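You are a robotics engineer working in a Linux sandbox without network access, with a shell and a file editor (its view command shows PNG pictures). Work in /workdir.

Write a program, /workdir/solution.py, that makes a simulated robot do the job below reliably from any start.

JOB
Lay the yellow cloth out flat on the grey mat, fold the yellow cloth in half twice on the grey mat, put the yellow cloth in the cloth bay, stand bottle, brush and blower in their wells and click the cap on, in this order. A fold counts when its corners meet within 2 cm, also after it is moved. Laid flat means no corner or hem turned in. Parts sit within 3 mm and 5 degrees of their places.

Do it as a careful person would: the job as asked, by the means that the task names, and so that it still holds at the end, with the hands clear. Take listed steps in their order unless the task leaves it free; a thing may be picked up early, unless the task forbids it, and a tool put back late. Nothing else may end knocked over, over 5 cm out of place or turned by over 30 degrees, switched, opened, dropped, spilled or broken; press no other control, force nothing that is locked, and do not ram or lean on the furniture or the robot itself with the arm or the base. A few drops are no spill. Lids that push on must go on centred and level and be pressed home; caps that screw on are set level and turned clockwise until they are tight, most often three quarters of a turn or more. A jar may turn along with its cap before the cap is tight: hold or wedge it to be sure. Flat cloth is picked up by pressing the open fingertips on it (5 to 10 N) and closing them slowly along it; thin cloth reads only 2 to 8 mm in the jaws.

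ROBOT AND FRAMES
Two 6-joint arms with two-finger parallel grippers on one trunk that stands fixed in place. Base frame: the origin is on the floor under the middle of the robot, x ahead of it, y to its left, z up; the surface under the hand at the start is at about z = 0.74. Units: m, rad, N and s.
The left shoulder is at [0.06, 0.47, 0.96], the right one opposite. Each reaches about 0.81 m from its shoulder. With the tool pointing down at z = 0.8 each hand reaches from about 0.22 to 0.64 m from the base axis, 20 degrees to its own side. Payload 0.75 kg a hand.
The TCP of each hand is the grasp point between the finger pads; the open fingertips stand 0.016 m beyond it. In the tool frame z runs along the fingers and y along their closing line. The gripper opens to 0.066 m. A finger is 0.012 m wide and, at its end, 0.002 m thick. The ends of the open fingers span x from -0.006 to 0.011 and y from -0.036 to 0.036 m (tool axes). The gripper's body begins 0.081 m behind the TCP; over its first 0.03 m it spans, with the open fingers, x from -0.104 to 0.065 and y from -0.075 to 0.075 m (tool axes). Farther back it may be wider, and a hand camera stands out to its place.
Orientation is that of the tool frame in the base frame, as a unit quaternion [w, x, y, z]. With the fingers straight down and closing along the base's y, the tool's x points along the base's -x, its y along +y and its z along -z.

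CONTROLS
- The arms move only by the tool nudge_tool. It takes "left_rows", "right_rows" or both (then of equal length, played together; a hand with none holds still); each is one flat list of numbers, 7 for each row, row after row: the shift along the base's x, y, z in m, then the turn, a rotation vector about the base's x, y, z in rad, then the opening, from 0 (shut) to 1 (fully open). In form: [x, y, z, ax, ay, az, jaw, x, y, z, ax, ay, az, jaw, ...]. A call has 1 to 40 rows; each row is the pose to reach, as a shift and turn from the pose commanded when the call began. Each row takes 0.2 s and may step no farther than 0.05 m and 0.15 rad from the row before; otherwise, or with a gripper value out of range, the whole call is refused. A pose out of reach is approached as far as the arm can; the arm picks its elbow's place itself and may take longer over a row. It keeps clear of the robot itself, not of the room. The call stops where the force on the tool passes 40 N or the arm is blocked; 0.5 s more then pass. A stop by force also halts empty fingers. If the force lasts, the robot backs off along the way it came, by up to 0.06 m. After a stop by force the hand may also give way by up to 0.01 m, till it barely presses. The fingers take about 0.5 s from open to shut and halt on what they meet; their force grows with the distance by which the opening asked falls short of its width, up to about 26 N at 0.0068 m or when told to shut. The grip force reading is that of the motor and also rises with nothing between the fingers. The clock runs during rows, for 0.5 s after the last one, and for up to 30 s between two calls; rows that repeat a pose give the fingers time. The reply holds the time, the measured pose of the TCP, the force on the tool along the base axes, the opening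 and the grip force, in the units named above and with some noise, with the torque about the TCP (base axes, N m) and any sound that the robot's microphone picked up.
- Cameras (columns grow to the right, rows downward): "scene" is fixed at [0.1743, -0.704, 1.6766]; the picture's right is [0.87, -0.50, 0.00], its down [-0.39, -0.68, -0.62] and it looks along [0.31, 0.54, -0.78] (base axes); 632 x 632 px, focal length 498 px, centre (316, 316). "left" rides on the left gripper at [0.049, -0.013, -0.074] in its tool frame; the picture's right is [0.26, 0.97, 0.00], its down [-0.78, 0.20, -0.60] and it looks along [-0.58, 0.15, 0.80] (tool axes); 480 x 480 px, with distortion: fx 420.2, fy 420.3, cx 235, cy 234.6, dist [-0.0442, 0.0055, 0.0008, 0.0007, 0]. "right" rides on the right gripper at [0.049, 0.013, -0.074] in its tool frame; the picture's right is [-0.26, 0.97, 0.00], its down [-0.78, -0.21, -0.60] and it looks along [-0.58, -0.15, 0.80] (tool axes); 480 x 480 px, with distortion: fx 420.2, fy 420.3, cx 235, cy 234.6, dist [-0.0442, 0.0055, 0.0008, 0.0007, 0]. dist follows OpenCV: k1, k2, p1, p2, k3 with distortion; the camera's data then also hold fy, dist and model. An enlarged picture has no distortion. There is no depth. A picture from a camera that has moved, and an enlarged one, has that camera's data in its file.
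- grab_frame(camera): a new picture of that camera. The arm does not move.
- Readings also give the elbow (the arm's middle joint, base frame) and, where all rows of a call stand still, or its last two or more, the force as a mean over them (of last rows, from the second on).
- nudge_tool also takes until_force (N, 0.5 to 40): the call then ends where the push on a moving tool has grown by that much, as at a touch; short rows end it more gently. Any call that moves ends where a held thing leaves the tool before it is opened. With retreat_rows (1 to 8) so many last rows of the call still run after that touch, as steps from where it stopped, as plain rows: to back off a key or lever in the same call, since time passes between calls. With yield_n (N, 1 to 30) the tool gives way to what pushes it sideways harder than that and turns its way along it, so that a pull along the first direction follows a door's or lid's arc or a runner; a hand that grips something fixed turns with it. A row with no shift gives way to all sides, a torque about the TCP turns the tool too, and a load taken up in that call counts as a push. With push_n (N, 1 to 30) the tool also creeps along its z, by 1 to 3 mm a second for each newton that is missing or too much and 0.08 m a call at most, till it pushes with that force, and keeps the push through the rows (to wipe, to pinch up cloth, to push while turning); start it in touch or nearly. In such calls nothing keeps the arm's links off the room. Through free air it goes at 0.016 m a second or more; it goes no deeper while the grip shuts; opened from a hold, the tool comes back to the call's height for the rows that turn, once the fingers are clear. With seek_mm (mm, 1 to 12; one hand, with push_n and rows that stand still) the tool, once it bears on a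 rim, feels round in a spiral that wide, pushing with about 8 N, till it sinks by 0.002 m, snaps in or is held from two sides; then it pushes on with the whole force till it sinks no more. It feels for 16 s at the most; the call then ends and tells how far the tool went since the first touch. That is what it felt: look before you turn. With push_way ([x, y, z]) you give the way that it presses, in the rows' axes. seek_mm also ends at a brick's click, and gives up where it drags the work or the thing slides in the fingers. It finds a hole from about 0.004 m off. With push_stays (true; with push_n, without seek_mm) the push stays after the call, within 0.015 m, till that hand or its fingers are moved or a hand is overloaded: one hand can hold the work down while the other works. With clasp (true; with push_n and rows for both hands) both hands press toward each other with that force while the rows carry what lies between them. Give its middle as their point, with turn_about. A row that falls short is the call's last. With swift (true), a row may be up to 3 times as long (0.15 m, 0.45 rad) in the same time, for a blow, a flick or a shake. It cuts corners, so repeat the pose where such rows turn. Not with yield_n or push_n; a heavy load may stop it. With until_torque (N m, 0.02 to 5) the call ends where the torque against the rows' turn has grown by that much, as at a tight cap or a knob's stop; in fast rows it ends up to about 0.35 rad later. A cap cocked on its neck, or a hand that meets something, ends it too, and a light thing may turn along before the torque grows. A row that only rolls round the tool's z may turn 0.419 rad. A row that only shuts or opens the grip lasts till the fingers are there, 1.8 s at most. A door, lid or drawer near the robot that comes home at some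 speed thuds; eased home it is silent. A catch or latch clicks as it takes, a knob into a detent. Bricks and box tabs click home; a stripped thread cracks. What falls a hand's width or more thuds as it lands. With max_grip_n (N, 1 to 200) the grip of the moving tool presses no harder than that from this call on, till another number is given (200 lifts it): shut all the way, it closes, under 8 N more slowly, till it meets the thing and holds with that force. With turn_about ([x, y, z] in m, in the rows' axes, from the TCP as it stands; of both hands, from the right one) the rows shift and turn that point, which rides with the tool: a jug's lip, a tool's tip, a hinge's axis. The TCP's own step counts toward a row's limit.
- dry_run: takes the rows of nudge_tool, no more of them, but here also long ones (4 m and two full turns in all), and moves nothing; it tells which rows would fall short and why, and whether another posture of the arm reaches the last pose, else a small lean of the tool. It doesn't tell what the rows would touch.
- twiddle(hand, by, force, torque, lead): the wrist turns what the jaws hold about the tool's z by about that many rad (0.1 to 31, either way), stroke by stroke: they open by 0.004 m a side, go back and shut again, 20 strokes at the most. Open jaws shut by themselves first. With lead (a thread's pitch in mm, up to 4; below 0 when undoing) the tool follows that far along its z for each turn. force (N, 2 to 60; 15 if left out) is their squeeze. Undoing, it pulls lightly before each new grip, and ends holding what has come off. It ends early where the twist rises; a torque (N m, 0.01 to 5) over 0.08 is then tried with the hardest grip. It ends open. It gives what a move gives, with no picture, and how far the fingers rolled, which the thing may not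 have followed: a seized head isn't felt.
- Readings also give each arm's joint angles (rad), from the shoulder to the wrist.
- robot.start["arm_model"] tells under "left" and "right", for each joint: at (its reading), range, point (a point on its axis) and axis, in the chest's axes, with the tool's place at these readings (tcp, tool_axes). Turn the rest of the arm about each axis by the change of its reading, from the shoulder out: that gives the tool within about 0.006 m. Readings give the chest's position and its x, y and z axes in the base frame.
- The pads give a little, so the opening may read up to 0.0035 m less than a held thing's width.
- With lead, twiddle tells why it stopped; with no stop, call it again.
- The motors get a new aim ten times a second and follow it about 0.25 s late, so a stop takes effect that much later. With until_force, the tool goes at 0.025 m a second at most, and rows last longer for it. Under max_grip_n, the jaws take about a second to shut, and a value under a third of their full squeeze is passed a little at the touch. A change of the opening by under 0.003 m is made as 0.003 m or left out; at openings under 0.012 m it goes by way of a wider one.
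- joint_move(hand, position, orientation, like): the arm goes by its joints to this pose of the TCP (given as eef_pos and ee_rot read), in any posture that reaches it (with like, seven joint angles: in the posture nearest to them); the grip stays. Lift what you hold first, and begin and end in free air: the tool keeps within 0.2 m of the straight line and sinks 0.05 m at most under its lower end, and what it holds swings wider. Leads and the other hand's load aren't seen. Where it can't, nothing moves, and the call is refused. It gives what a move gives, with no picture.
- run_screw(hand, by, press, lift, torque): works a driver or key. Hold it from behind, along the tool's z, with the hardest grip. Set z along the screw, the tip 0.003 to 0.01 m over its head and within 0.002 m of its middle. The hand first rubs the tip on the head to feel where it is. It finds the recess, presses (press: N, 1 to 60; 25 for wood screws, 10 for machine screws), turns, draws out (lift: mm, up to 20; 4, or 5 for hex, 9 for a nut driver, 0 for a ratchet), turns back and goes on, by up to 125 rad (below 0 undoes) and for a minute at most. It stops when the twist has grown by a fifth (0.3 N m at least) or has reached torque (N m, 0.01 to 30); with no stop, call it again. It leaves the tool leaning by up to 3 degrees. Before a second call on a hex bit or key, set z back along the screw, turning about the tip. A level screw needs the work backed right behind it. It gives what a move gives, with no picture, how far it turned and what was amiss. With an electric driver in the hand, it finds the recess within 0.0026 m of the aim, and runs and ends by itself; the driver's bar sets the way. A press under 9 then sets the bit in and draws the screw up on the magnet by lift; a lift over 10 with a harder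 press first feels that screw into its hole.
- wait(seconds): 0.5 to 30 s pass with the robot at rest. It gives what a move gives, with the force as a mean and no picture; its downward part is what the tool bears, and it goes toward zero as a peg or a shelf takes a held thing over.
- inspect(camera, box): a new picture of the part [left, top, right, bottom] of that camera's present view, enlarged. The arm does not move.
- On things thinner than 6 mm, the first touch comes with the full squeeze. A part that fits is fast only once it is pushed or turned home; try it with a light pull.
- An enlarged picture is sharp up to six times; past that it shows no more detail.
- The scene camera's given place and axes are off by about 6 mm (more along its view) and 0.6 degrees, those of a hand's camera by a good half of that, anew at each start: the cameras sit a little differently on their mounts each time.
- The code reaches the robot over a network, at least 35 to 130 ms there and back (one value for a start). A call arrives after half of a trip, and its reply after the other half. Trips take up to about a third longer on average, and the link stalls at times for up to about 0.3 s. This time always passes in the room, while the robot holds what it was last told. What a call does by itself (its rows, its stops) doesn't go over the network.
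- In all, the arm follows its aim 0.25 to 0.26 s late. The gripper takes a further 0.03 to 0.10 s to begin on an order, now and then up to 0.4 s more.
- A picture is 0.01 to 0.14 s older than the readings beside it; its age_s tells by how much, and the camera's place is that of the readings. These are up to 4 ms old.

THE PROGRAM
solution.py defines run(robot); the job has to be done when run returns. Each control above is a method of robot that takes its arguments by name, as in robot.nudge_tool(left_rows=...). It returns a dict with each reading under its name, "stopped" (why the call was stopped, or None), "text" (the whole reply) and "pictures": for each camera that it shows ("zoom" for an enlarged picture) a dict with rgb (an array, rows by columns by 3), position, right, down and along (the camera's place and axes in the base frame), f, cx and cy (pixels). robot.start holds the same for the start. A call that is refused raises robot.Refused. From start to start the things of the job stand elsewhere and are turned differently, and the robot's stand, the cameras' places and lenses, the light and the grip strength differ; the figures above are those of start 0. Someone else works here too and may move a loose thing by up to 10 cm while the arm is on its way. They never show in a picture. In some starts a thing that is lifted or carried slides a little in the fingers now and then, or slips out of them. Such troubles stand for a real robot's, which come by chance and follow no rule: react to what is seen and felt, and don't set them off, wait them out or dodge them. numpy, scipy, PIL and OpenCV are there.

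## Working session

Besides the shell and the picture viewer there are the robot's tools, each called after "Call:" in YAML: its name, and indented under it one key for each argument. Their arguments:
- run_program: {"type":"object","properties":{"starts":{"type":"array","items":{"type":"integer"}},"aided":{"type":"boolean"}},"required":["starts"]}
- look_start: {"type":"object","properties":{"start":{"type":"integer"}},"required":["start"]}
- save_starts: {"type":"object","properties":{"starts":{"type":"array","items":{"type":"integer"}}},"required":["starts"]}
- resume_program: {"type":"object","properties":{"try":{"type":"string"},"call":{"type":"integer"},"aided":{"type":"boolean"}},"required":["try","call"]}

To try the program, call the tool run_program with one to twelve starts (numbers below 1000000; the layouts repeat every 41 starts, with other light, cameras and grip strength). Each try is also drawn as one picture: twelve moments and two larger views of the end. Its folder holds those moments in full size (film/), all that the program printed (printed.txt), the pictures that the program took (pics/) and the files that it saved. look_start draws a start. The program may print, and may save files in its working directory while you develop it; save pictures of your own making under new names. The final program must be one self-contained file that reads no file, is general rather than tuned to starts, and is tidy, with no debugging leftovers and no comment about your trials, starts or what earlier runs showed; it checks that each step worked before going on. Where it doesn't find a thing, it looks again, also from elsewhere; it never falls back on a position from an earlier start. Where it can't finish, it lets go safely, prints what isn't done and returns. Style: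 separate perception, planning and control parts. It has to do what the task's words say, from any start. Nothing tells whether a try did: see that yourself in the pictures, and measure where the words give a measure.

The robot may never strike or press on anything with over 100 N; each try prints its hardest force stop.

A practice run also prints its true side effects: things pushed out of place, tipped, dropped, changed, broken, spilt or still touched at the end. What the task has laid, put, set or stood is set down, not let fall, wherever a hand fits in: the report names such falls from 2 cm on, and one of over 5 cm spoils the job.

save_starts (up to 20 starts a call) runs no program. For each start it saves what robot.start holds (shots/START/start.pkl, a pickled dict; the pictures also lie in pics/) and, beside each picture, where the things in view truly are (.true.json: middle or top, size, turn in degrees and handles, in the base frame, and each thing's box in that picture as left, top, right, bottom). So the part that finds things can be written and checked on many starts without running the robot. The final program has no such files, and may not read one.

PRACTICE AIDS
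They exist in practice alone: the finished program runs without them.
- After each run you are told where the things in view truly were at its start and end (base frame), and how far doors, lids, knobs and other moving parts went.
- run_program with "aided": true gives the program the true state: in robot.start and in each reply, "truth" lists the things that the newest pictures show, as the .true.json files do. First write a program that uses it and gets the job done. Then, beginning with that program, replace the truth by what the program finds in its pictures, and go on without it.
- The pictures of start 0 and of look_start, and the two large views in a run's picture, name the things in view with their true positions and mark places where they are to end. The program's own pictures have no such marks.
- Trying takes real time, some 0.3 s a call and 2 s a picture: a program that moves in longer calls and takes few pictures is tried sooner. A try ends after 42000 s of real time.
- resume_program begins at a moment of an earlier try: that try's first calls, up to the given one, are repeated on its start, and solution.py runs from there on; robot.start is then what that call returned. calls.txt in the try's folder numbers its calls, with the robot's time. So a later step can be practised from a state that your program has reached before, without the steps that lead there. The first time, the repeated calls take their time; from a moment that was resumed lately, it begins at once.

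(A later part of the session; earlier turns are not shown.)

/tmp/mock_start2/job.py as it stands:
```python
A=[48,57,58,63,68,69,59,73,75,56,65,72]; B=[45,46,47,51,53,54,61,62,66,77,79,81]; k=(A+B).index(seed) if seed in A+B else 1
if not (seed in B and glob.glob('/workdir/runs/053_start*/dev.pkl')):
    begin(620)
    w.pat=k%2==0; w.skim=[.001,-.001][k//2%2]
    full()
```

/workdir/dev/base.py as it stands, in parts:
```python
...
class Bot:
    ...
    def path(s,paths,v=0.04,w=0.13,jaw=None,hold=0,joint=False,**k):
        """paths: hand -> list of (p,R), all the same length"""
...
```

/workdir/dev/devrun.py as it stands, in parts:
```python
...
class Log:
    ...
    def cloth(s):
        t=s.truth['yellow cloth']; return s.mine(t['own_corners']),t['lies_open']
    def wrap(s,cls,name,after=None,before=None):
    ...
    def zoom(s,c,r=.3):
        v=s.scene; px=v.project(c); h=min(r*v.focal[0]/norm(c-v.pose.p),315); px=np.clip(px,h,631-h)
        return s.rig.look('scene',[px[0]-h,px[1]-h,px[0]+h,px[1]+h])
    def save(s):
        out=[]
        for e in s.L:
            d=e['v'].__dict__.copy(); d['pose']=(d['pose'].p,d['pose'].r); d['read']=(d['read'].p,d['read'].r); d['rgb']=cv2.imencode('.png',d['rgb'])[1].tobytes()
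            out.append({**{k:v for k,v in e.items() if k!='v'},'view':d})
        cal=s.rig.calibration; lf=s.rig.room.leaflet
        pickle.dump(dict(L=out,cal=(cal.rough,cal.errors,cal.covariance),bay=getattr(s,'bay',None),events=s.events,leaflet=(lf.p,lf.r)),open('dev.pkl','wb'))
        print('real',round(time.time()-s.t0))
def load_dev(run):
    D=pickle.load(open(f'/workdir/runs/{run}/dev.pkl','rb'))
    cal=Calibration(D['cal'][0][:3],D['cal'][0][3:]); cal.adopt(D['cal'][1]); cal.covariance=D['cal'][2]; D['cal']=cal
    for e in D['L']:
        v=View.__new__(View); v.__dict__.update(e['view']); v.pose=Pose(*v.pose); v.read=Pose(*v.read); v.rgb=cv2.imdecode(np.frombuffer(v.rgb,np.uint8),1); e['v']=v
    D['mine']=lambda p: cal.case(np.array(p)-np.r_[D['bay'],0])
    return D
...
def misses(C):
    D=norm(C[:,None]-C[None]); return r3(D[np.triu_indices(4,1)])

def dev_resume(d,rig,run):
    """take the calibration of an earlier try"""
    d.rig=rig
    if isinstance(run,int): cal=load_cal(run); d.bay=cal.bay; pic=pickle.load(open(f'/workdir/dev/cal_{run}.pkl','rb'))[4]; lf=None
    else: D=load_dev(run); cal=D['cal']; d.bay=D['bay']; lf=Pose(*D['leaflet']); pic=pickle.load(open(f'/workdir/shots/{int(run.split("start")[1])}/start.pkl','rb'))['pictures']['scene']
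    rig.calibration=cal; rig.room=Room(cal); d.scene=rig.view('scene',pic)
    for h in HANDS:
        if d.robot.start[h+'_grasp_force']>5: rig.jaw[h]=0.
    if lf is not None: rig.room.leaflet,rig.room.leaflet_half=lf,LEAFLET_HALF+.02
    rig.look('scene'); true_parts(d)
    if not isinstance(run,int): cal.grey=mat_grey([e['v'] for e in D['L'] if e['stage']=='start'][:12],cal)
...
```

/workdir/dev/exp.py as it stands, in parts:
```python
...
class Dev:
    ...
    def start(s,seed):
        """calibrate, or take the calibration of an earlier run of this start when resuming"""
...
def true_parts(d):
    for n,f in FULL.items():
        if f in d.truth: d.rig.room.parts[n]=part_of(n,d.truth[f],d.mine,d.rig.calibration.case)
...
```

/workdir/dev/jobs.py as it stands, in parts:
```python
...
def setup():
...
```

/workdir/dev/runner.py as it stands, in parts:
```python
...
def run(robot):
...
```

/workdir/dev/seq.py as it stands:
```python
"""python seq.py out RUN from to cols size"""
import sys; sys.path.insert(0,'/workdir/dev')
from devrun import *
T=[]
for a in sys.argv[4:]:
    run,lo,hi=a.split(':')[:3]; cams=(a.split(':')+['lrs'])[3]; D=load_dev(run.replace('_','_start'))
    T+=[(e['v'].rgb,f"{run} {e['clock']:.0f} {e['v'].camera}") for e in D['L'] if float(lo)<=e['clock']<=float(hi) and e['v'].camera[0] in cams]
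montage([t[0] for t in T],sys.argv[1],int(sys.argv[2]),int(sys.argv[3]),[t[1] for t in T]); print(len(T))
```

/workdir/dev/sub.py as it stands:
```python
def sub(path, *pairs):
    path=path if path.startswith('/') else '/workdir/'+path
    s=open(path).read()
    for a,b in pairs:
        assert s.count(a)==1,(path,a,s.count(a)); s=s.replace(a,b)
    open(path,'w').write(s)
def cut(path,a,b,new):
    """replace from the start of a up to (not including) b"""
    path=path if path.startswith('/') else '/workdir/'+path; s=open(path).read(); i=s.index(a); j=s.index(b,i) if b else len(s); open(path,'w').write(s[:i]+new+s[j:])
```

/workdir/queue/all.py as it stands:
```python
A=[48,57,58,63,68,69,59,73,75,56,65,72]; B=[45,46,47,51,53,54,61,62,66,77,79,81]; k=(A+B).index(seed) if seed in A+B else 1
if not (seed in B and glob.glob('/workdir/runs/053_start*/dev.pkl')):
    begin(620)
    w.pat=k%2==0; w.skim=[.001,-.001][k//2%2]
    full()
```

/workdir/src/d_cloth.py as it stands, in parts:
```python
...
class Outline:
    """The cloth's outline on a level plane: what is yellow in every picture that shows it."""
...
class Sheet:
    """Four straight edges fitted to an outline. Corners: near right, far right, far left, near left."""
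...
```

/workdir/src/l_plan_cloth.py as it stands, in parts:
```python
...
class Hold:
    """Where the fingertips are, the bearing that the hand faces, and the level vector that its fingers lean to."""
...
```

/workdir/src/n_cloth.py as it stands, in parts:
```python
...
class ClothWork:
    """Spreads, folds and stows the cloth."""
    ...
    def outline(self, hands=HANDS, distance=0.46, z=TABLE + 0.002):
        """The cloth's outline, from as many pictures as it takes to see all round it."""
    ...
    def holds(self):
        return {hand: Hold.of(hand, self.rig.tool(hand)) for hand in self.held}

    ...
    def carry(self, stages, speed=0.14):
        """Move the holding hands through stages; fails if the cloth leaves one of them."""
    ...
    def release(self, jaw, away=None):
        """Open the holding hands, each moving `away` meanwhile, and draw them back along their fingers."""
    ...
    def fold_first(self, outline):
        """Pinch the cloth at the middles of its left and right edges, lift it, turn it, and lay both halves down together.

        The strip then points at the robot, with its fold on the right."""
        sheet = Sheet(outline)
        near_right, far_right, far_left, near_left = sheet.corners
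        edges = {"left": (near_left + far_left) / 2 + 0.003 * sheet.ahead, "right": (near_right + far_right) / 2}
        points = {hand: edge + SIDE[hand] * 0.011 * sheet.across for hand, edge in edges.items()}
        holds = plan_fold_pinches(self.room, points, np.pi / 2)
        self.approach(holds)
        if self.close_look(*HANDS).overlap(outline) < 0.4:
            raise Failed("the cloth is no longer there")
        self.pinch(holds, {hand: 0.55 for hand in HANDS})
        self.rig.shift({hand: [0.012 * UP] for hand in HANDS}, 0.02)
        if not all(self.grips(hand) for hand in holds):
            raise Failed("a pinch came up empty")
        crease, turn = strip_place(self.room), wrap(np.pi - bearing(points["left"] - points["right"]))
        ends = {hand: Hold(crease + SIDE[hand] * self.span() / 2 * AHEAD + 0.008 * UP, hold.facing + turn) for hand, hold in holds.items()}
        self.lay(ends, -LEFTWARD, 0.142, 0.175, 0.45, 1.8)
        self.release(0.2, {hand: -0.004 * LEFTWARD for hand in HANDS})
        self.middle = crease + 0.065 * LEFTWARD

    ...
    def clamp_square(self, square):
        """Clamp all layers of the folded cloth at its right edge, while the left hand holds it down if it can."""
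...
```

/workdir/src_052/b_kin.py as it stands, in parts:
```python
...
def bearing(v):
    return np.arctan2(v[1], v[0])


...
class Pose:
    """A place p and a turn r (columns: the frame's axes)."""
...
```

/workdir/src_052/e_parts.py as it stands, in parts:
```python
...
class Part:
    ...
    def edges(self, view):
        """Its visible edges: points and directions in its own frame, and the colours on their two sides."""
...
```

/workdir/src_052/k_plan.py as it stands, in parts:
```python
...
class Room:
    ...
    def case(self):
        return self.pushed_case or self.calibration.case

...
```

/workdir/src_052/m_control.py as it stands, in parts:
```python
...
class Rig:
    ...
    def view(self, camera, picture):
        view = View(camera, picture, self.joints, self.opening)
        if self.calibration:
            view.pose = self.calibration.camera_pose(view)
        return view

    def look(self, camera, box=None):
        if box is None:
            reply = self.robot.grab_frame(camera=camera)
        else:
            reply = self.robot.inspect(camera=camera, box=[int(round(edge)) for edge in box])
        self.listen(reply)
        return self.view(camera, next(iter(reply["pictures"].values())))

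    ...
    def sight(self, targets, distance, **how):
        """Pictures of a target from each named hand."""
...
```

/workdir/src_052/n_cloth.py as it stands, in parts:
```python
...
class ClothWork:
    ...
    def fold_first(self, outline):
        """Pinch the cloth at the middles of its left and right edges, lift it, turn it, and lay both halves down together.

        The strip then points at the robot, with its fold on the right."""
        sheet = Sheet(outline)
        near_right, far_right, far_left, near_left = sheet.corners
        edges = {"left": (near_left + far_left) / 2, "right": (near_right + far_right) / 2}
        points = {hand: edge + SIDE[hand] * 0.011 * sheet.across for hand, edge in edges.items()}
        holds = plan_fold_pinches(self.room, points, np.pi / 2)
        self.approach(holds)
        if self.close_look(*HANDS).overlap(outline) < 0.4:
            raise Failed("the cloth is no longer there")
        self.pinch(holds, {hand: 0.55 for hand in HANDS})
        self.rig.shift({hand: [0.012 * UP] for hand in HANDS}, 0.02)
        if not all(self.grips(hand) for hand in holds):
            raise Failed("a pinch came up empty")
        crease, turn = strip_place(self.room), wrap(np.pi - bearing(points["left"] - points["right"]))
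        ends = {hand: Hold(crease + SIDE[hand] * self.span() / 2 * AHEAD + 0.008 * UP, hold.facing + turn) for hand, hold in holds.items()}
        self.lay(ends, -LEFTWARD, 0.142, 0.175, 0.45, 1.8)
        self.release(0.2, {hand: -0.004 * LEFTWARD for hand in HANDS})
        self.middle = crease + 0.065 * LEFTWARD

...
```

```bash
cd /workdir; sed -n 268,292p runs/053_start72/calls.txt | tr '\n' ';'; echo; cat runs/050_start3/job.py | head -20; grep -n "def \|^class " src/k_plan.py src/b_kin.py | cut -c1-150; grep -n "def find_case" -A22 src/o_parts.py
```

```text
268 404.7 s grab_frame;269 406.2 s nudge_tool;270 408.2 s nudge_tool;271 409.7 s nudge_tool;272 411.2 s nudge_tool;273 412.6 s nudge_tool;274 414.1 s nudge_tool;275 414.3 s grab_frame;276 420.7 s nudge_tool;277 420.8 s grab_frame;278 429.1 s nudge_tool;279 429.3 s grab_frame;280 429.5 s grab_frame;281 429.9 s inspect;282 430.0 s inspect;283 430.2 s inspect;284 433.6 s nudge_tool;285 433.8 s grab_frame;286 435.3 s nudge_tool;287 436.4 s nudge_tool;288 437.5 s nudge_tool;289 438.8 s nudge_tool;290 440.0 s nudge_tool;291 441.3 s nudge_tool;292 442.2 s nudge_tool;
resume('047_start3')
o=flat(9999); o,e=f1(o); o,e=f2(o,True); st(o)
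src/k_plan.py:10:def finger_points(opening):
src/k_plan.py:19:class Room:
src/k_plan.py:22:    def __init__(self, calibration):
src/k_plan.py:29:    def case(self):
src/k_plan.py:32:    def on_table(self, point):
src/k_plan.py:38:    def distance(self, points, skip=()):
src/k_plan.py:50:    def clearance(self, hand, q, opening=JAW_SPAN, skip=(), load=None):
src/k_plan.py:62:    def arms_apart(self, joints):
src/k_plan.py:66:    def admits(self, hand, pose, opening, margin=0.01, joints=None, **options):
src/k_plan.py:78:def straight_path(arm, q, poses, counts=None):
src/k_plan.py:92:def steps_between(a, b):
src/k_plan.py:97:def joint_path(q, goal):
src/k_plan.py:101:def stretch_paths(paths):
src/k_plan.py:107:def resample(path, places):
src/k_plan.py:111:def free_paths(room, hand, q, goal, opening, load=None):
src/k_plan.py:134:def looking_pose(hand, target, turn, distance):
src/k_plan.py:141:def plan_view(room, hand, target, distance, joints=None, swing=0.0, tilt=-0.3, roll=0.0, load=None):
src/k_plan.py:154:def resting_joints(room, hand):
src/b_kin.py:13:def unit(v):
src/b_kin.py:18:def norm(v):
src/b_kin.py:22:def at_height(xy, z):
src/b_kin.py:27:def bearing(v):
src/b_kin.py:31:def heading(angle):
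src/b_kin.py:35:def wrap(angle, period=2 * np.pi):
src/b_kin.py:39:def box_distance(points, box, top):
src/b_kin.py:46:def rot_y(a):
src/b_kin.py:51:def rot_z(a):
src/b_kin.py:56:def rot_exp(v):
src/b_kin.py:60:def rot_log(r):
src/b_kin.py:64:class Pose:
src/b_kin.py:67:    def __init__(self, p, r):
src/b_kin.py:70:    def __matmul__(self, other):
src/b_kin.py:73:    def __call__(self, points):
src/b_kin.py:76:    def inv(self):
src/b_kin.py:79:    def shifted(self, by):
src/b_kin.py:82:    def towards(self, other, t):
src/b_kin.py:85:    def gap(self, other):
src/b_kin.py:91:def camera_mount(hand):
src/b_kin.py:101:def tool_turn(facing, tilt=0.0, roll=0.0):
src/b_kin.py:106:def arm_frames(hand, q):
src/b_kin.py:121:def forward(hand, q):
src/b_kin.py:125:def inverse(hand, pose, like=None):
src/b_kin.py:141:def within_limits(q):
src/b_kin.py:145:def servo_lead(hand, q):
src/b_kin.py:160:class ArmModel:
src/b_kin.py:164:    def __init__(self, hand, errors):
src/b_kin.py:171:    def tool(self, q):
src/b_kin.py:174:    def true_tool(self, q, read):
src/b_kin.py:177:    def joints(self, pose, like=None):
240:    def find_case(self):
241-        """Measure where the case is now; the parts in its wells go with it."""
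242-        room = self.room
243-        last = room.pushed_case = room.case
244-        for distance, y, swing in ((0.3, 0.0, 0.0), (0.4, 0.0, -0.4), (0.4, 0.12, 0.0), (0.4, -0.12, 0.0)):
245-            for sight in self.look_at(None, last([0.128, y, CASE_TOP]), distance, tilt=0.0, swing=swing):
246-                case = locate_case(sight, last) or follow_case(sight, last, 0.01)
247-                if case:
248-                    room.pushed_case = case
249-                    room.parts.update({name: seat_of(room, name) for name in self.seated})
250-                    return
251-        raise Failed("the case is not to be seen")
252-
253-    def seat(self, name):
254-        """Bring a part to its seat, by way of standing it up if need be."""
255-        troubled = False
256-        for _ in range(8):
257-            try:
258-                if troubled:
259-                    self.find_case()
260-                part = self.examine(name)
261-                if not part.upright:
262-                    self.park(part)
```

```bash
cd /workdir; for s in 48 58 69 56 75 68; do python dev/story.py 053_$s:0:620 2>&1 | cut -c1-170 | head -48; echo; done | head -230
```

```text
== 053_48:0:620
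 73: A0.28 pinch l0@17/1.9
 104: A0.49 pinch r0@23/7.2
 128: A0.55 pinch r0@21/2.3 l3@8/3.8 str 223 => lay FLIP
 166: A0.70 sup0.36 q-3.5 [10,29,50,68] {0:10,16:29,32:50,48:68,23:41,39:81} T[7,49,105,65] pinch l2@20/2.3 r1@24/1.9 str 261 => lay
 203: A0.93 sk-4.1 z[3,5,27,1] sup0.71 q-4.0 [13,6,5,31] {0:13,48:31} T[11,9,31,26] E[] [l19 r73 s91,l84 s111,r98 s91,] => draw [82, -1]
 231: A0.99 sk-5.5 z[2,3,19,4] sup0.86 q-1.5 [10,4,13,7] {32:13} T[8,4,36,3] E[] [r70 s82,l91 s111,r83 s94,l82 r64 s45] => draw [-60, -13]
 252: A1.00 sk-5.6 z[1,3,19,2] sup0.92 q-1.2 [4,2,15,2] {32:15} T[1,0,35,0] E[] [l84 r88 s87,l87 s110,r92 s102,l92 r92 s86] => draw [-21, 0]
 278: A1.00 sk-5.5 z[1,4,19,2] sup0.91 q-1.2 [4,2,16,3] {32:16} T[3,1,36,1] E[] [l93 r93 s94,l87 s106,r90 s105,l94 r92 s81] => draw [95, 3]
 305: A1.00 sk-5.5 z[1,3,19,3] sup0.87 q-1.7 [4,3,13,4] {32:13} T[2,2,35,2] E[] [r82 s86,l88 s108,r86 s109,l94 r87 s80] pinch l2@25/2.7 r1@21/2.7 => lay FLIP
 339: A0.99 sk6.6 z[1,15,5,1] sup0.81 q2.0 [4,1,3,28] {48:28} T[4,6,8,42] pinch l3@3/3.4 r0@25/3.4 !!STOP stopped in row 18 (left hand): the held thing left the  !!FAILED
 383: A0.85 sk9.9 z[1,14,4,19] sup0.63 q1.0 [38,1,5,63] {0:38,48:63} T[38,7,6,103] E[] [,l63 s88,r98 s98,] => draw [81, -1]
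 407: A0.96 sk11.5 z[4,13,2,7] sup0.77 q0.2 [5,3,4,51] {48:51} T[3,5,4,86] E[] [r98 s87,l69 s94,r115 s122,] pinch l3@18/4.6 r0@18/3.4 => lay FLIP
 441: A0.83 sk-7.2 z[1,32,4,5] sup0.65 q1.3 [8,11,76,5] {16:11,32:76} T[5,46,103,5] pinch l2@20/2.7 r1@20/3.0 => lay
 477: A0.95 sk-3.7 z[1,3,21,9] sup0.69 q-2.8 [12,5,2,20] {0:12,48:20} T[9,6,18,17] E[] [l120 r82 s17,l95 s100,r76 s78,l65 s78] => draw [81, -7]
 504: A0.99 sk-2.4 z[1,4,18,8] sup0.86 q-1.0 [5,3,2,6] {} T[2,6,13,2] E[] [r83 s54,l104 s108,r72 s80,l70 r48 s37] => unskew -3.1
 525: A1.01 sk-0.7 z[1,5,14,4] sup0.88 q0.7 [3,1,3,2] {} T[2,3,8,3] E[] [r88 s70,l100 s108,r70 s82,l77 r61 s45] pinch l3@138/2.3 r0@132/2.7
 568: A0.50 F1 far/near [13,-19,-3] [19,4,15] sheet [317,158,325,150] 14 excess 19 420 pinch l3@19/2.3 r3@98/1.9

== 053_58:0:620
!!STOP stopped in row 7 (right hand): the held thing left the 
 107: A0.20 pinch l0@30/6.1
 136: A0.35 pinch r0@30/1.8
 155: A0.45 pinch r0@29/1.8 l3@10/1.9 str 228 => lay FLIP
 197: A0.76 sk-15.0 z[1,36,3,1] sup0.49 q-5.0 [24,32,67,6] {0:24,16:32,32:67,11:34,26:75} T[36,87,127,3] !!FAILED spread the corner is no longer there ['spread_once', 
 203: A0.74 sk-15.0 z[1,36,3,1] sup0.46 q-5.7 [22,39,68,8] {0:22,16:39,32:68,11:38,26:78} T[35,89,126,4] pinch l2@24/2.9 r1@4/3.0 => lay
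 244: A0.81 sk-5.1 z[1,2,7,17] sup0.62 q-0.0 [60,6,6,62] {0:60,48:62,43:8} T[77,5,10,57] E[] [,l92 s100,s115,] => draw [66, 6]
 270: A0.99 sk-5.7 z[1,1,5,7] sup0.91 q-0.0 [23,6,4,1] {0:23} T[39,5,7,2] E[] [,l95 s100,r117 s115,r74] => draw [-37, 0]
 292: A0.99 sk-6.1 z[1,2,6,3] sup0.90 q-1.0 [19,7,3,1] {0:19} T[35,7,7,4] E[0] [s133,l92 s103,s112,r86 s82] pinch l2@19/2.9 r3@3/1.6 => lay FLIP
 340: A0.86 sk-5.7 z[4,1,19,13] sup0.65 q-1.0 [38,6,17,34] {0:38,32:17,48:34,56:44} T[61,3,31,50] pinch l1@30/2.2 r0@11/2.9 => lay
 381: A0.98 sk-5.9 z[17,2,18,8] sup0.86 q0.5 [19,6,25,5] {0:19,32:25} T[15,4,39,1] E[] [l18 s126,l89 s37,,l90 s86] !!FAILED spread the cloth's corners are out of reach ['
 387: A0.98 sk-5.9 z[17,2,18,8] sup0.85 q0.7 [21,8,25,4] {0:21,32:25} T[16,3,40,2] E[] [,l90 r41 s37,,l86] => draw [-28, -35]
 413: A0.99 sk-5.8 z[17,1,18,8] sup0.86 q-0.8 [15,6,20,5] {0:15,32:20} T[11,5,35,2] E[] [r103 s130,l114 s59,,r87] => draw [41, 1]
 435: A0.99 sk-5.8 z[17,1,18,8] sup0.88 q-0.8 [13,6,19,3] {0:13,32:19} T[11,3,33,2] E[] [s126,l127 s73,s120,r95 s92] => draw [-39, -3]
 461: A0.98 sk-6.5 z[17,1,18,4] sup0.85 q-1.5 [10,11,23,2] {32:23} T[6,7,37,3] E[0] [s132,l129 s72,,r94 s95] pinch l2@17/3.4 r3@29/3.4 => lay FLIP
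 495: A0.90 sk1.8 z[3,21,20,1] sup0.71 q1.0 [5,22,27,16] {16:22,32:27,48:16,27:30} T[3,43,49,14] pinch l1@23/2.9 r0@22/3.4 => lay
 535: A0.89 sk3.1 z[8,1,2,11] sup0.68 q0.0 [16,4,5,46] {0:16,48:46,44:14} T[12,4,3,40] => draw [47, -24]
 560: A0.99 sk0.3 z[9,1,2,1] sup0.89 q-0.7 [6,6,4,8] {} T[2,6,6,8] pinch l1@141/2.2 r3@139/2.4
 600: A0.47 F1 far/near [-7,14,0] [-7,8,0] sheet [315,147,320,137] 16 excess 22 379

== 053_69:0:620
 69: A0.24 pinch l1@9/3.3
 95: A0.43 pinch r1@4/9.7
 115: A0.45 pinch r1@5/8.8 l0@47/3.6 str 195 => lay FLIP
 147: A0.66 sup0.37 q-2.0 [52,89,58,39] {0:52,16:89,32:58,48:39} T[87,116,164,64] pinch l2@57/0.1 r1@10/7.6 pinch l2@53/1.2 r1@10/7.6 => lay
 199: A0.81 sk-5.4 z[15,2,1,3] sup0.55 q-3.0 [30,6,30,60] {0:30,32:30,48:60,52:56} T[36,5,67,96] => draw [88, -18]
 220: A0.84 sk-4.6 z[18,2,1,3] sup0.59 q-2.5 [29,6,26,57] {0:29,32:26,48:57} T[37,5,65,102] pinch l3@17/6.8 r0@15/3.0 => lay FLIP
 259: A0.82 sk12.3 z[39,1,1,4] sup0.54 q-1.2 [30,31,7,65] {0:30,16:31,48:65} T[24,61,5,78] pinch l2@24/2.7 r1@3/2.8 => lay
 307: A0.94 sk12.8 z[8,1,7,14] sup0.69 q-0.0 [6,26,1,33] {16:26,48:33} T[5,53,3,55] E[] [s112,,r80 s77,] => draw [-89, -11]
 333: A0.98 sk12.6 z[6,1,8,11] sup0.83 q0.8 [4,19,4,32] {16:19,48:32} T[4,41,3,55] E[] [l106 r100,l132 s-,r78 s78,] => draw [70, -4]
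 355: A0.99 sk12.1 z[5,1,5,13] sup0.84 q1.2 [5,14,1,31] {16:14,48:31} T[4,36,3,55] E[16] [r100 s101,l103 s133,r86 s85,] pinch l3@17/2.1 r0@19/2.6 => lay FLIP
 383: A0.84 sk-13.3 z[16,4,28,3] sup0.60 q-1.0 [25,54,51,5] {0:25,16:54,32:51,24:50} T[36,81,123,3] pinch l2@20/3.1 r1@11/3.9 => lay
 424: A0.88 sk-10.3 z[17,10,1,3] sup0.63 q0.2 [38,0,31,29] {0:38,32:31,48:29,59:34} T[45,5,61,22] E[] [,l42 s88,,] => draw [104, 1]
 449: A0.97 sk-11.4 z[17,6,1,2] sup0.73 q0.0 [24,1,28,4] {0:24,32:28} T[34,4,60,3] E[] [,l70 s106,,l52] => draw [-67, -1]
 470: A0.98 sk-12.0 z[18,6,1,3] sup0.80 q-1.0 [20,3,30,4] {0:20,32:30} T[30,7,60,1] E[] [,l66 s108,,l72 r90] => draw [73, -1]
 495: A0.98 sk-11.8 z[18,6,1,3] sup0.79 q0.0 [24,1,29,2] {0:24,32:29} T[33,6,60,1] E[] [,l66 s104,,l68] pinch l3@24/3.4 r0@17/2.6 => lay FLIP
 534: A0.89 sk10.8 z[1,1,5,10] sup0.66 q0.2 [14,18,3,54] {0:14,16:18,48:54} T[9,39,5,53] pinch l2@18/3.0 r1@7/4.1 => lay
 571: A0.92 sk10.6 z[1,1,5,10] sup0.62 q0.0 [5,34,5,34] {16:34,48:34,11:10} T[6,39,7,53] E[] [s53,,r70 s71,] => draw [-86, -12]
 597: A0.97 sk9.0 z[1,5,5,8] sup0.77 q0.5 [4,14,2,30] {16:14,48:30} T[4,19,3,50] E[] [r86,l122 s-,r73 s76,] => draw [68, -1]

== 053_56:0:620
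 74: A0.18 pinch l0@31/3.2
 104: A0.32 pinch r0@21/2.5
 125: A0.42 pinch r0@21/2.5 l3@24/3.9 str 210 => lay FLIP
 165: A0.54 pinch l2@26/2.5 r1@25/1.9 str 230 => lay
 213: A0.67 pinch l2@32/2.9 r1@26/1.8 str 277 => lay FLIP
 260: A0.80 sk5.3 z[4,2,24,4] sup0.55 q-1.0 [4,73,33,25] {16:73,32:33,48:25,20:70,36:9} T[2,133,115,22] pinch l3@29/0.0 r0@26/2.4 pinch l3@35/3.4 r0@26/2.4 => lay
 312: A0.87 sk5.1 z[6,13,1,1] sup0.58 q0.5 [18,7,6,58] {0:18,48:58,42:18} T[14,12,4,50] => draw [72, -21]
 335: A0.97 sk3.3 z[7,15,1,3] sup0.84 q0.3 [5,6,4,17] {48:17} T[1,12,6,15] E[] [l71 r81 s99,l78 r72 s73,r127 s125,l100] => draw [-42, 4]
 358: A0.98 sk3.4 z[5,15,1,4] sup0.88 q-0.2 [5,2,4,15] {48:15} T[6,15,4,11] E[] [l82 r93,l79 s79,r133 s127,l99] => draw [44, 0]
 381: A0.99 sk3.3 z[5,11,1,3] sup0.93 q1.2 [3,4,5,14] {48:14} T[2,7,6,12] E[] [l78 r87 s100,l77 r76 s73,r122 s121,l104] => draw [-37, -3]
 404: A0.98 sk3.2 z[5,11,1,4] sup0.89 q0.2 [4,3,5,14] {48:14} T[6,12,5,10] E[] [l81 r93,l76 s79,r124 s119,l95] pinch l3@24/4.0 r0@24/2.9 => lay FLIP
 438: A0.87 sk-3.7 z[1,17,17,5] sup0.67 q-0.8 [12,41,36,4] {0:12,16:41,32:36,28:44} T[9,94,100,2] pinch l2@23/2.5 r1@24/2.5 => lay
 476: A0.88 sk-3.8 z[1,3,9,6] sup0.61 q-0.8 [29,4,11,21] {0:29,32:11,48:21,4:18,53:40} T[26,4,18,15] E[] [,l112 s103,r84 s90,] => draw [55, 14]
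 496: A0.99 sk-2.7 z[1,2,10,3] sup0.87 q-1.2 [5,3,10,6] {} T[2,4,16,5] E[] [l136 r101 s70,l109 s109,r85 s91,l86] => unskew -2.9
 517: A1.00 sk-1.8 z[1,3,7,3] sup0.87 q-0.2 [3,3,13,5] {32:13} T[4,3,15,5] E[] [l128 r98 s78,l107 r104 s104,r79 s87,l83] => draw [-35, -11]
 540: A1.00 sk-2.4 z[1,3,7,3] sup0.87 q-1.2 [3,4,9,4] {} T[1,4,14,0] E[] [l133 r105,l109 s105,r85 s91,l101] => draw [43, 1]
 561: A1.00 sk-2.2 z[1,3,7,3] sup0.85 q-1.0 [1,3,12,4] {32:12} T[3,4,15,3] E[] [l129 r98 s76,l106 r105 s104,r85 s87,l93] => draw [-34, -9]
 584: A1.00 sk-2.7 z[1,3,7,3] sup0.89 q-1.5 [3,4,10,3] {} T[1,4,14,1] E[] [l122 r99,l104 s103,r82 s90,l98] => draw [40, 0]
 607: A1.00 sk-2.5 z[1,3,7,3] sup0.87 q-1.3 [3,3,11,4] {} T[3,4,14,3] E[] [l124 r96 s77,l105 r105 s109,r81 s87,l100]

== 053_75:0:620
 42: A0.22 pinch l0@31/4.4
 73: A0.40 pinch r0@34/3.0
 92: A0.45 pinch r0@32/2.6 l3@22/2.6 str 254 => lay FLIP
 135: A0.76 sk-7.8 z[1,26,7,1] sup0.35 q-4.8 [59,78,31,8] {0:59,16:78,32:31,9:32} T[68,108,72,7] pinch l2@24/2.2 r1@12/3.0 => lay
 175: A0.95 sk-2.9 z[1,1,3,12] sup0.72 q-1.0 [20,7,2,14] {0:20,48:14} T[26,6,2,10] E[] [l133 r124,l112 s117,r95,l52 r60 s68] => draw [81, 8]
 195: A1.00 sk-2.5 z[1,2,6,10] sup0.90 q0.0 [11,5,0,5] {0:11} T[19,5,5,4] E[] [l128 r126,l108 s119,r93,l80 s67] => draw [-62, -3]
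 218: A1.01 sk-2.4 z[1,2,5,6] sup0.90 q-1.5 [9,7,3,3] {} T[13,7,1,0] E[0] [l145 r149,l109 s115,r89,l99 r81 s84] pinch l3@7/2.2 r0@17/3.0 => lay FLIP
 263: A0.86 sk2.5 z[15,11,1,3] sup0.73 q1.2 [49,1,3,41] {0:49,48:41,60:44} T[69,9,5,62] pinch l2@10/3.3 r1@14/3.3 => lay
 302: A0.97 sk1.6 z[7,8,8,11] sup0.85 q-0.8 [3,4,4,14] {48:14,20:9} T[2,8,7,15] E[] [l57 r85,l79 s40,r78,l143 s128] => draw [-68, -32]
 324: A0.99 sk1.7 z[5,8,6,10] sup0.93 q0.2 [4,2,2,12] {48:12} T[4,3,4,12] E[48] [l87 r98,l78 s45,r97,l143 r152 s146] => draw [69, -1]
 346: A1.00 sk2.3 z[5,8,6,10] sup0.91 q1.5 [5,4,1,11] {48:11} T[4,2,2,11] E[48] [l84 r98,l79 s48,r98,l142 s146] pinch l3@14/3.7 r0@22/3.3 => lay FLIP
 378: A0.86 sk-1.4 z[1,24,21,6] sup0.70 q-1.2 [6,51,43,6] {16:51,32:43} T[0,98,85,4] pinch l2@26/3.0 r1@18/2.6 => lay
 414: A0.95 sk-2.4 z[1,1,1,10] sup0.69 q-2.0 [12,5,11,18] {0:12,32:11,48:18} T[11,3,12,11] => draw [75, -5]
 439: A0.99 sk-1.2 z[1,1,1,8] sup0.89 q0.0 [6,3,7,5] {} T[4,5,6,1] => unskew -2.1
 459: A1.00 sk-0.2 z[1,1,1,7] sup0.90 q1.0 [4,0,6,3] {} T[2,4,5,1] pinch l3@126/2.2 r1@141/2.2
 496: A0.50 F1 far/near [2,-5,-2] [1,-14,5] sheet [317,160,318,143] 6 excess 10 332 !!STOP stopped in row 3 (right hand): the force on the tool pa pinch l3@23/2.6 r3@102/
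 579: A0.26 F2 max 29 near-far [9,-22,11] sheet [157,160,167,156] 15 excess 21 386
 615: A0.27 BAY max 71 [70,65,764] outline [-83,-97] [86,99] excess 42 417

== 053_68:0:620
 147: A0.20 pinch l0@26/6.3
 174: A0.25 pinch r0@29/1.4
 192: A0.31 pinch r0@29/1.4 l3@23/2.2 str 255 => lay FLIP
 239: A0.82 sk-14.1 z[1,36,14,1] sup0.69 q-1.0 [10,1,74,6] {0:10,32:74,28:76} T[8,48,163,3] pinch l2@25/2.7 r1@26/4.1 => lay
 282: A0.96 sk-6.8 z[5,8,1,9] sup0.79 q0.0 [4,1,34,4] {32:34} T[2,9,64,10] E[] [s87,l98 s122,,r66 s74] => draw [32, 8]
 309: A0.98 sk-7.2 z[3,5,1,8] sup0.85 q-0.2 [2,4,31,3] {32:31} T[5,7,64,7] E[] [s88,l98 s117,,r80] => draw [-35, -4]
 335: A0.99 sk-7.4 z[1,6,1,5] sup0.86 q-0.7 [0,1,31,2] {32:31} T[4,7,62,4] E[] [s87,l98 s121,,r83] => draw [40, 1]
 359: A0.99 sk-7.7 z[1,4,1,6] sup0.85 q-0.2 [2,5,33,1] {32:33} T[6,6,66,5] E[] [s94,l98 s114,,r86] pinch l2@13/8.1 r1@19/8.3 => lay FLIP
 388: A0.89 sk-1.5 z[1,30,6,17] sup0.71 q0.3 [6,8,36,14] {32:36,48:14,26:38} T[5,46,78,7] pinch l3@24/3.1 r0@26/3.1 => lay
 435: A0.97 sk0.5 z[12,7,3,11] sup0.78 q-0.8 [7,1,2,8] {58:9} T[5,7,3,11] E[] [s98,l76 s98,l- s92,r112] => draw [37, -2]
 460: A1.00 sk0.4 z[8,6,5,9] sup0.91 q-0.5 [1,2,0,2] {} T[3,5,4,4] E[] [s102,l76 s109,s88,r107] => unskew -2.2
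 487: A1.00 sk0.7 z[7,6,5,10] sup0.91 q0.2 [1,0,1,2] {} T[3,4,5,4] E[] [s109,l78 s110,s92,r108] pinch l2@133/2.2 r1@142/2.5
 539: A0.52 F1 far/near [-12,1,9] [-14,-22,-1] sheet [321,161,325,151] 11 excess 16 318 pinch l3@19/2.5 r2@107/2.0
 614: A0.29 F2 max 17 near-far [-4,-8,5] sheet [167,166,168,156] 19 excess 27 363
```

```bash
cd /workdir; cp -r src src_053; python - <<'E'
import sys; sys.path.insert(0,'dev')
from sub import *
sub('src/n_cloth.py',('''        edges = {"left": (near_left + far_left) / 2 + 0.003 * sheet.ahead, "right": (near_right + far_right) / 2}
        points = {hand: edge + SIDE[hand] * 0.011 * sheet.across for hand, edge in edges.items()}
''','''        edges = {"left": (near_left + far_left) / 2, "right": (near_right + far_right) / 2}
        points = {hand: edge + SIDE[hand] * 0.011 * sheet.across - 0.0035 * sheet.ahead for hand, edge in edges.items()}  # a pinch drifts ahead
'''))
E
cat >> dev/jobs.py <<'E'
def resume(run):
    """from the twice folded cloth of an earlier try"""
    global o,sq,case,R
    dev_resume(d,rig,run); setup(); D=load_dev(run); e=[e for e in D['events'] if e['kind']=='fold' and e['stage']==2][0]
    d.far,d.near=e['far'],e['near']; o=Outline.__new__(Outline); o.points,o.known,o.centre=e['points'],e['known'],e['points'].mean(0); sq=Sheet(o)
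    rig.room.pushed_case=case=rig.room.case; d.stage='stow'; d.K0=d.cloth()[0]; ClothWork.carry=carry_plain
def stack(what,zoom=None,cams=()):
    if zoom is not None: d.zoom(zoom,.17)
    for c in cams: rig.look(c)
    K=rig.room.case.inv()(d.cloth()[0])[np.r_[d.far,d.near]]-[0,0,TABLE]; d.P(what,max(misses(K)),r3(K),'tip',r3(rig.room.case.inv()(rig.tip('right'))-[0,0,TABLE]),rig.opening['right'],d.cloth()[1])
def result():
    o=w.outline(['right'],.3,BAY_FLOOR+.004); stack('END',case([0,0,TABLE]))
carry_plain=ClothWork.carry
E
cat > queue/72_a.py <<'E'
resume('053_start72')
w.clamp_square(sq); stack('clamped')
rig.sight({'left':case([.04,.2,TABLE])},.36)
hold=w.holds()['right']; end=Hold(case.p,hold.facing+wrap(bearing(case.r[:,1])-bearing(sq.across))); top=CASE_TOP+.035; last=-.044
way=((.25,top-.012,.7),(.15,top,.7),(.1,top,.7),(.06,top,.7),(.01,CASE_TOP+.03,.6),(last+.015,CASE_TOP+.005,.5),(last,BAY_FLOOR+.012,.4))
w.carry([{'right':hold.at(hold.tip-.03*sq.across+.02*UP)}],.08)
for y,z,lean in way:
    w.carry([{'right':end.at(case([-.003,y,z]),lean*case.r[:,1])}],.08); stack(y,rig.tip('right')*[1,1,0]+[0,.06,.76],('left','right'))
w.release(.35,{'right':-.006*case.r[:,1]+.004*UP}); w.middle=case([0,0,TABLE]); result()
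E
cat dev/mock.py | head -40; sed -n 1,80p src/k_plan.py
```

```text
"""kinematic stand-in for the robot: python mock.py START [file]"""
import sys,os,runpy; from copy import deepcopy; sys.path.insert(0,'/workdir/dev')
from lib import *
class Mock:
    class Refused(Exception): pass
    def __init__(s,seed):
        s.start=pickle.load(open(f'/workdir/shots/{seed}/start.pkl','rb')); V,s.T=shot(seed)
        s.start['truth']=list(s.T.values()); s.r={k:v for k,v in s.start.items() if k!='pictures'}
        s.q=rd_joints(s.start); s.held={}; s.t=0; s.n=0
        for h in HANDS: s.r[h+'_opening']=.066
    def reply(s,pics=None):
        r=dict(s.r); r['clock']=s.t; r['stopped']=None; r['pictures']=pics or {}; r['truth']=deepcopy(list(s.T.values())); s.n+=1
        for h in HANDS:
            q=s.q[h]*[SIDE[h],1,1,SIDE[h],1,SIDE[h]]; r[h+'_joint angles']=list(np.insert(q,2,0))
        return r
    def nudge_tool(s,**k):
        n=0
        for h in HANDS:
            if h+'_rows' not in k: continue
            rows=np.array(k[h+'_rows']).reshape(-1,7); assert 1<=len(rows)<=40; assert n in (0,len(rows)); n=len(rows)
            P0=forward(h,s.q[h]); last=P0
            for row in rows:
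                P=Pose(P0.p+row[:3],rot_exp(row[3:6])@P0.r); g=last.gap(P); assert g[0]<=.0505 and g[1]<=.151,('row too long',g); last=P
                q=inverse(h,P,s.q[h])
                if q is not None: s.q[h]=q
                else: print('mock: out of reach',h,P.p)
            C=s.T['yellow cloth']['own_corners']; tip=forward(h,s.q[h])(TIP)
            if rows[-1,6]<.02 and h not in s.held: s.held[h]=int(norm(np.array(C)-tip).argmin())
            if rows[-1,6]>.1: s.held.pop(h,None)
            if h in s.held: C[s.held[h]]=list(tip)
            s.r[h+'_opening']=max(.066*rows[-1,6],.003)
        s.t+=n*.2+.5
        return s.reply()
    def wait(s,seconds): s.t+=seconds; return s.reply()
    def grab_frame(s,camera):
        p=dict(s.start['pictures'][camera]); 
        if camera!='scene':
            P=forward(camera,s.q[camera])@CAMERA_MOUNT[camera]; p.update(position=P.p,right=P.r[:,0],down=P.r[:,1],along=P.r[:,2],rgb=p['rgb']*0+90)
            v=View(camera,p,s.q,None)
            if getattr(s,"rig",None): v.pose=s.rig.calibration.camera_pose(v)
# ======================================================================================================
# Planning: the room and paths through it
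# ======================================================================================================
ARM_GAP = 0.03
LEAST_WRIST_BEND = 0.3  # nearer to straight, the wrist would have to spin
LEVEL = np.zeros(3)
AHEAD, LEFTWARD = heading(0), heading(np.pi / 2)


def finger_points(opening):
    """Points on the edges of both fingers, in the tool frame."""
    tip = np.array([[-0.001, 0, 0.0155], [0.010, 0, 0.0155], [0.010, 0.003, 0.0155], [-0.001, 0.003, 0.0155]])
    root = np.array([[-0.022, 0.005, -0.046], [0.022, 0.005, -0.046], [0.022, 0.027, -0.046], [-0.022, 0.027, -0.046]])
    edges = np.linspace(tip, root, 7)
    points = np.vstack([edges.reshape(-1, 3), (edges[:, 2] + edges[:, 3]) / 2]) + [0, opening / 2, 0]
    return np.vstack([points, points * [1, -1, 1]])


class Room:
    """What the arms must keep clear of: the table, the platform, the case, the leaflet and the loose parts."""

    def __init__(self, calibration):
        self.calibration = calibration
        self.parts, self.bay_filled = {}, False
        self.pushed_case = None  # the case's frame, once it has been touched
        self.leaflet, self.leaflet_half = calibration.mat @ Pose([MAT_HALF - 0.075, 0, 0], np.eye(3)), 0.36

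    @property
    def case(self):
        return self.pushed_case or self.calibration.case

    def on_table(self, point):
        """Whether a point is over the part of the table that the job's things can be on."""
        x, y, _ = self.calibration.case.inv()(point)
        before_leaflet = self.leaflet.inv()(point)[0] < 0 or abs(self.leaflet.inv()(point)[1]) > self.leaflet_half
        return bool(-0.225 < x < 0.32 and -0.36 < y < 0.8 and before_leaflet)

    def distance(self, points, skip=()):
        """How far points are from all but the table."""
        in_case, (x, y, z) = self.case.inv()(points), self.leaflet.inv()(points).T
        before = (z - TABLE) * np.sin(LEAFLET_LEAN) - x * np.cos(LEAFLET_LEAN)
        gaps = [np.maximum(before, np.maximum(z - LEAFLET_TOP, np.abs(y) - self.leaflet_half))]
        if "case" not in skip:
            to_wall = BAY_HALF - np.abs(in_case[:, :2]).max(1)
            outside = np.minimum(box_distance(in_case, CASE_BOX, CASE_TOP), box_distance(in_case, BOARD_BOX, BOARD_TOP))
            gaps.append(np.where((to_wall > 0) & (not self.bay_filled), np.hypot(to_wall, np.maximum(z - CASE_TOP, 0)), outside))
        gaps += [part.distance(points) for name, part in self.parts.items() if name not in skip]
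        return np.min(gaps, 0)

    def clearance(self, hand, q, opening=JAW_SPAN, skip=(), load=None):
        """The arm's least gap to the room; its fingers may touch the table. `load`: balls in the tool frame."""
        arm = self.calibration.arm[hand]
        tool = arm.tool(q)
        centres, radii = (column[FINGER_BALLS:-10] for column in robot_balls(arm, q))
        gaps = [np.minimum(self.distance(centres, skip), centres[:, 2] - TABLE) - radii,
                box_distance(centres, (-1, PLATFORM_FRONT - 0.03, -1, 1), PLATFORM_TOP) - radii,
                self.distance(tool(finger_points(opening)), skip)]
        if load is not None:
            gaps.append(self.distance(tool(load[:, :3]), skip) - load[:, 3])
        return min(gap.min() for gap in gaps)

    def arms_apart(self, joints):
        (a, a_radii), (b, b_radii) = (robot_balls(self.calibration.arm[hand], joints[hand]) for hand in HANDS)
        return (norm(a[:, None] - b[None]) - a_radii[:, None] - b_radii[None]).min()

    def admits(self, hand, pose, opening, margin=0.01, joints=None, **options):
        """The joint readings for a pose that is well within reach and clear, also of the other arm's `joints`."""
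        arm = self.calibration.arm[hand]
        q = arm.joints(pose)
        farther = pose.shifted(0.016 * unit(at_height(pose.p - SHOULDER[hand], 0)))
        if q is None or q[4] < LEAST_WRIST_BEND or arm.joints(farther) is None:
            return None
        if joints is not None and self.arms_apart({**joints, hand: q}) < ARM_GAP:
            return None
        return q if self.clearance(hand, q, opening, **options) >= margin else None


def straight_path(arm, q, poses, counts=None):
    """Joint readings that take the tool from q along straight lines through the poses, or None."""
    path, last = [q], arm.tool(q)
```

```bash
cd /workdir; python - <<'E'
import sys; sys.path.insert(0,'dev')
from sub import *
sub('dev/devrun.py',("""lf=Pose(*D['leaflet']); pic=pickle.load(open(f'/workdir/shots/{int(run.split("start")[1])}/start.pkl','rb'))['pictures']['scene']""","lf=Pose(*D['leaflet'])"),("; d.scene=rig.view('scene',pic)",""),("    rig.look('scene'); true_parts(d)","    d.scene=rig.look('scene'); true_parts(d)"),
("        cal=s.rig.calibration; lf=s.rig.room.leaflet","        if s.rig is None: return\n        cal=s.rig.calibration; lf=s.rig.room.leaflet"))
E
echo "pass" > queue/all.py; ls queue | grep -v taken
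```

```text
72_a.py
all.py
```

Call:
resume_program:
  try: "053_start72"
  call: 278
  aided: true

```text
start 72: the program ran to its end; ended at 493 s after 64 calls; force stops 0; side effects: none; picture: runs/055_start72/film.png
truly, at the start (base frame, m): yellow cloth middle [0.53, 0.106, 0.759], its own corners [[0.414, 0.142, 0.749], [0.47, 0.065, 0.741], [0.617, 0.018, 0.744], [0.533, 0.207, 0.744]], 22% lying open; cloth bay top [0.473, -0.52, 0.752], turned -90.0 degrees; screen cleaner bottle middle [0.308, -0.429, 0.799], turned -64.0 degrees; red vent brush middle [0.333, -0.691, 0.75], turned -29.0 degrees; black dust blower middle [0.314, -0.6, 0.798], turned -56.0 degrees; blue spray cap middle [0.324, -0.526, 0.762], turned -151.0 degrees; cleaning board middle [0.467, -0.52, 0.744], turned -90.0 degrees; blue cleaning case middle [0.502, -0.52, 0.762], turned -90.0 degrees; leaflet middle [0.759, -0.146, 0.873], turned -82.0 degrees
truly, at the end (base frame, m): yellow cloth middle [0.476, -0.522, 0.758], its own corners [[0.558, -0.456, 0.753], [0.529, -0.448, 0.753], [0.549, -0.448, 0.762], [0.556, -0.451, 0.757]], 25% lying open; grey mat top [0.485, -0.17, 0.74], turned -90.0 degrees; cloth bay top [0.473, -0.52, 0.752], turned -90.0 degrees; screen cleaner bottle middle [0.331, -0.475, 0.799], turned -65.0 degrees; red vent brush middle [0.333, -0.691, 0.75], turned -29.0 degrees; black dust blower middle [0.314, -0.6, 0.798], turned -56.0 degrees; blue spray cap middle [0.324, -0.526, 0.762], turned -151.0 degrees; blue cleaning case middle [0.502, -0.52, 0.762], turned -90.0 degrees; cleaning board middle [0.467, -0.52, 0.744], turned -90.0 degrees; white lead plug middle [0.596, -0.693, 0.752], turned 0.0 degrees;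 white lead middle [0.69, -0.693, 0.751]; grey lead plug middle [0.583, -0.753, 0.752], turned -2.0 degrees; lead board middle [0.69, -0.748, 0.744], turned -90.0 degrees; grey lead middle [0.69, -0.753, 0.751]; white lead plug middle [0.784, -0.693, 0.752], turned 179.0 degrees; blue lead plug middle [0.553, -0.808, 0.752], turned -4.0 degrees
/workdir/queue/72_a.py 04:55:09
[452] clamped 14 [[104, 512, 2], [106, 507, 3], [96, 509, 13], [98, 515, 8]] tip [27, 392, 10] 0.0036 0.25
[459] 0.25 13 [[94, 333, 1], [95, 328, 2], [86, 334, 10], [91, 336, 6]] tip [-3, 251, 60] 0.0036 0.21
[462] 0.15 12 [[92, 224, 1], [93, 219, 2], [86, 228, 7], [90, 227, 3]] tip [-3, 150, 71] 0.0036 0.19
[464] 0.1 14 [[93, 178, 1], [94, 173, 2], [85, 182, 8], [90, 181, 2]] tip [-3, 100, 73] 0.0036 0.19
[466] 0.06 15 [[90, 145, 4], [91, 143, 6], [81, 153, 10], [86, 149, 3]] tip [-4, 60, 71] 0.0036 0.2
[468] 0.01 25 [[65, 118, 21], [85, 116, 34], [75, 122, 42], [82, 121, 39]] tip [-2, 10, 66] 0.0036 0.22
[471] -0.028999999999999998 30 [[58, 83, 13], [87, 74, 13], [78, 82, 23], [85, 79, 18]] tip [-3, -28, 40] 0.0036 0.23
[472] -0.044 30 [[57, 71, 13], [86, 63, 13], [76, 70, 24], [84, 67, 18]] tip [-3, -43, 25] 0.0036 0.23
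[480] BAY max 30 [76, 69, 757] outline [-75, -84] [85, 76] excess 9 53
[493] PAT right 31 -> 30 before [[-14, 4, 1], [17, -5, 1], [6, 3, 8], [14, 1, 3]] after [[-15, 4, 1], [15, -4, 1], [5, 4, 10], [12, 1, 5]]
[493] END 30 [[56, 72, 13], [85, 64, 13], [76, 72, 22], [83, 69, 17]] tip [65, 53, 79] 0.0 0.25
real 625
```

```bash
cd /workdir/dev; python seq.py /tmp/a.png 5 380 055_72:458:473:s 055_72:458:473:l 055_72:464:469:r
```

```text
17
```

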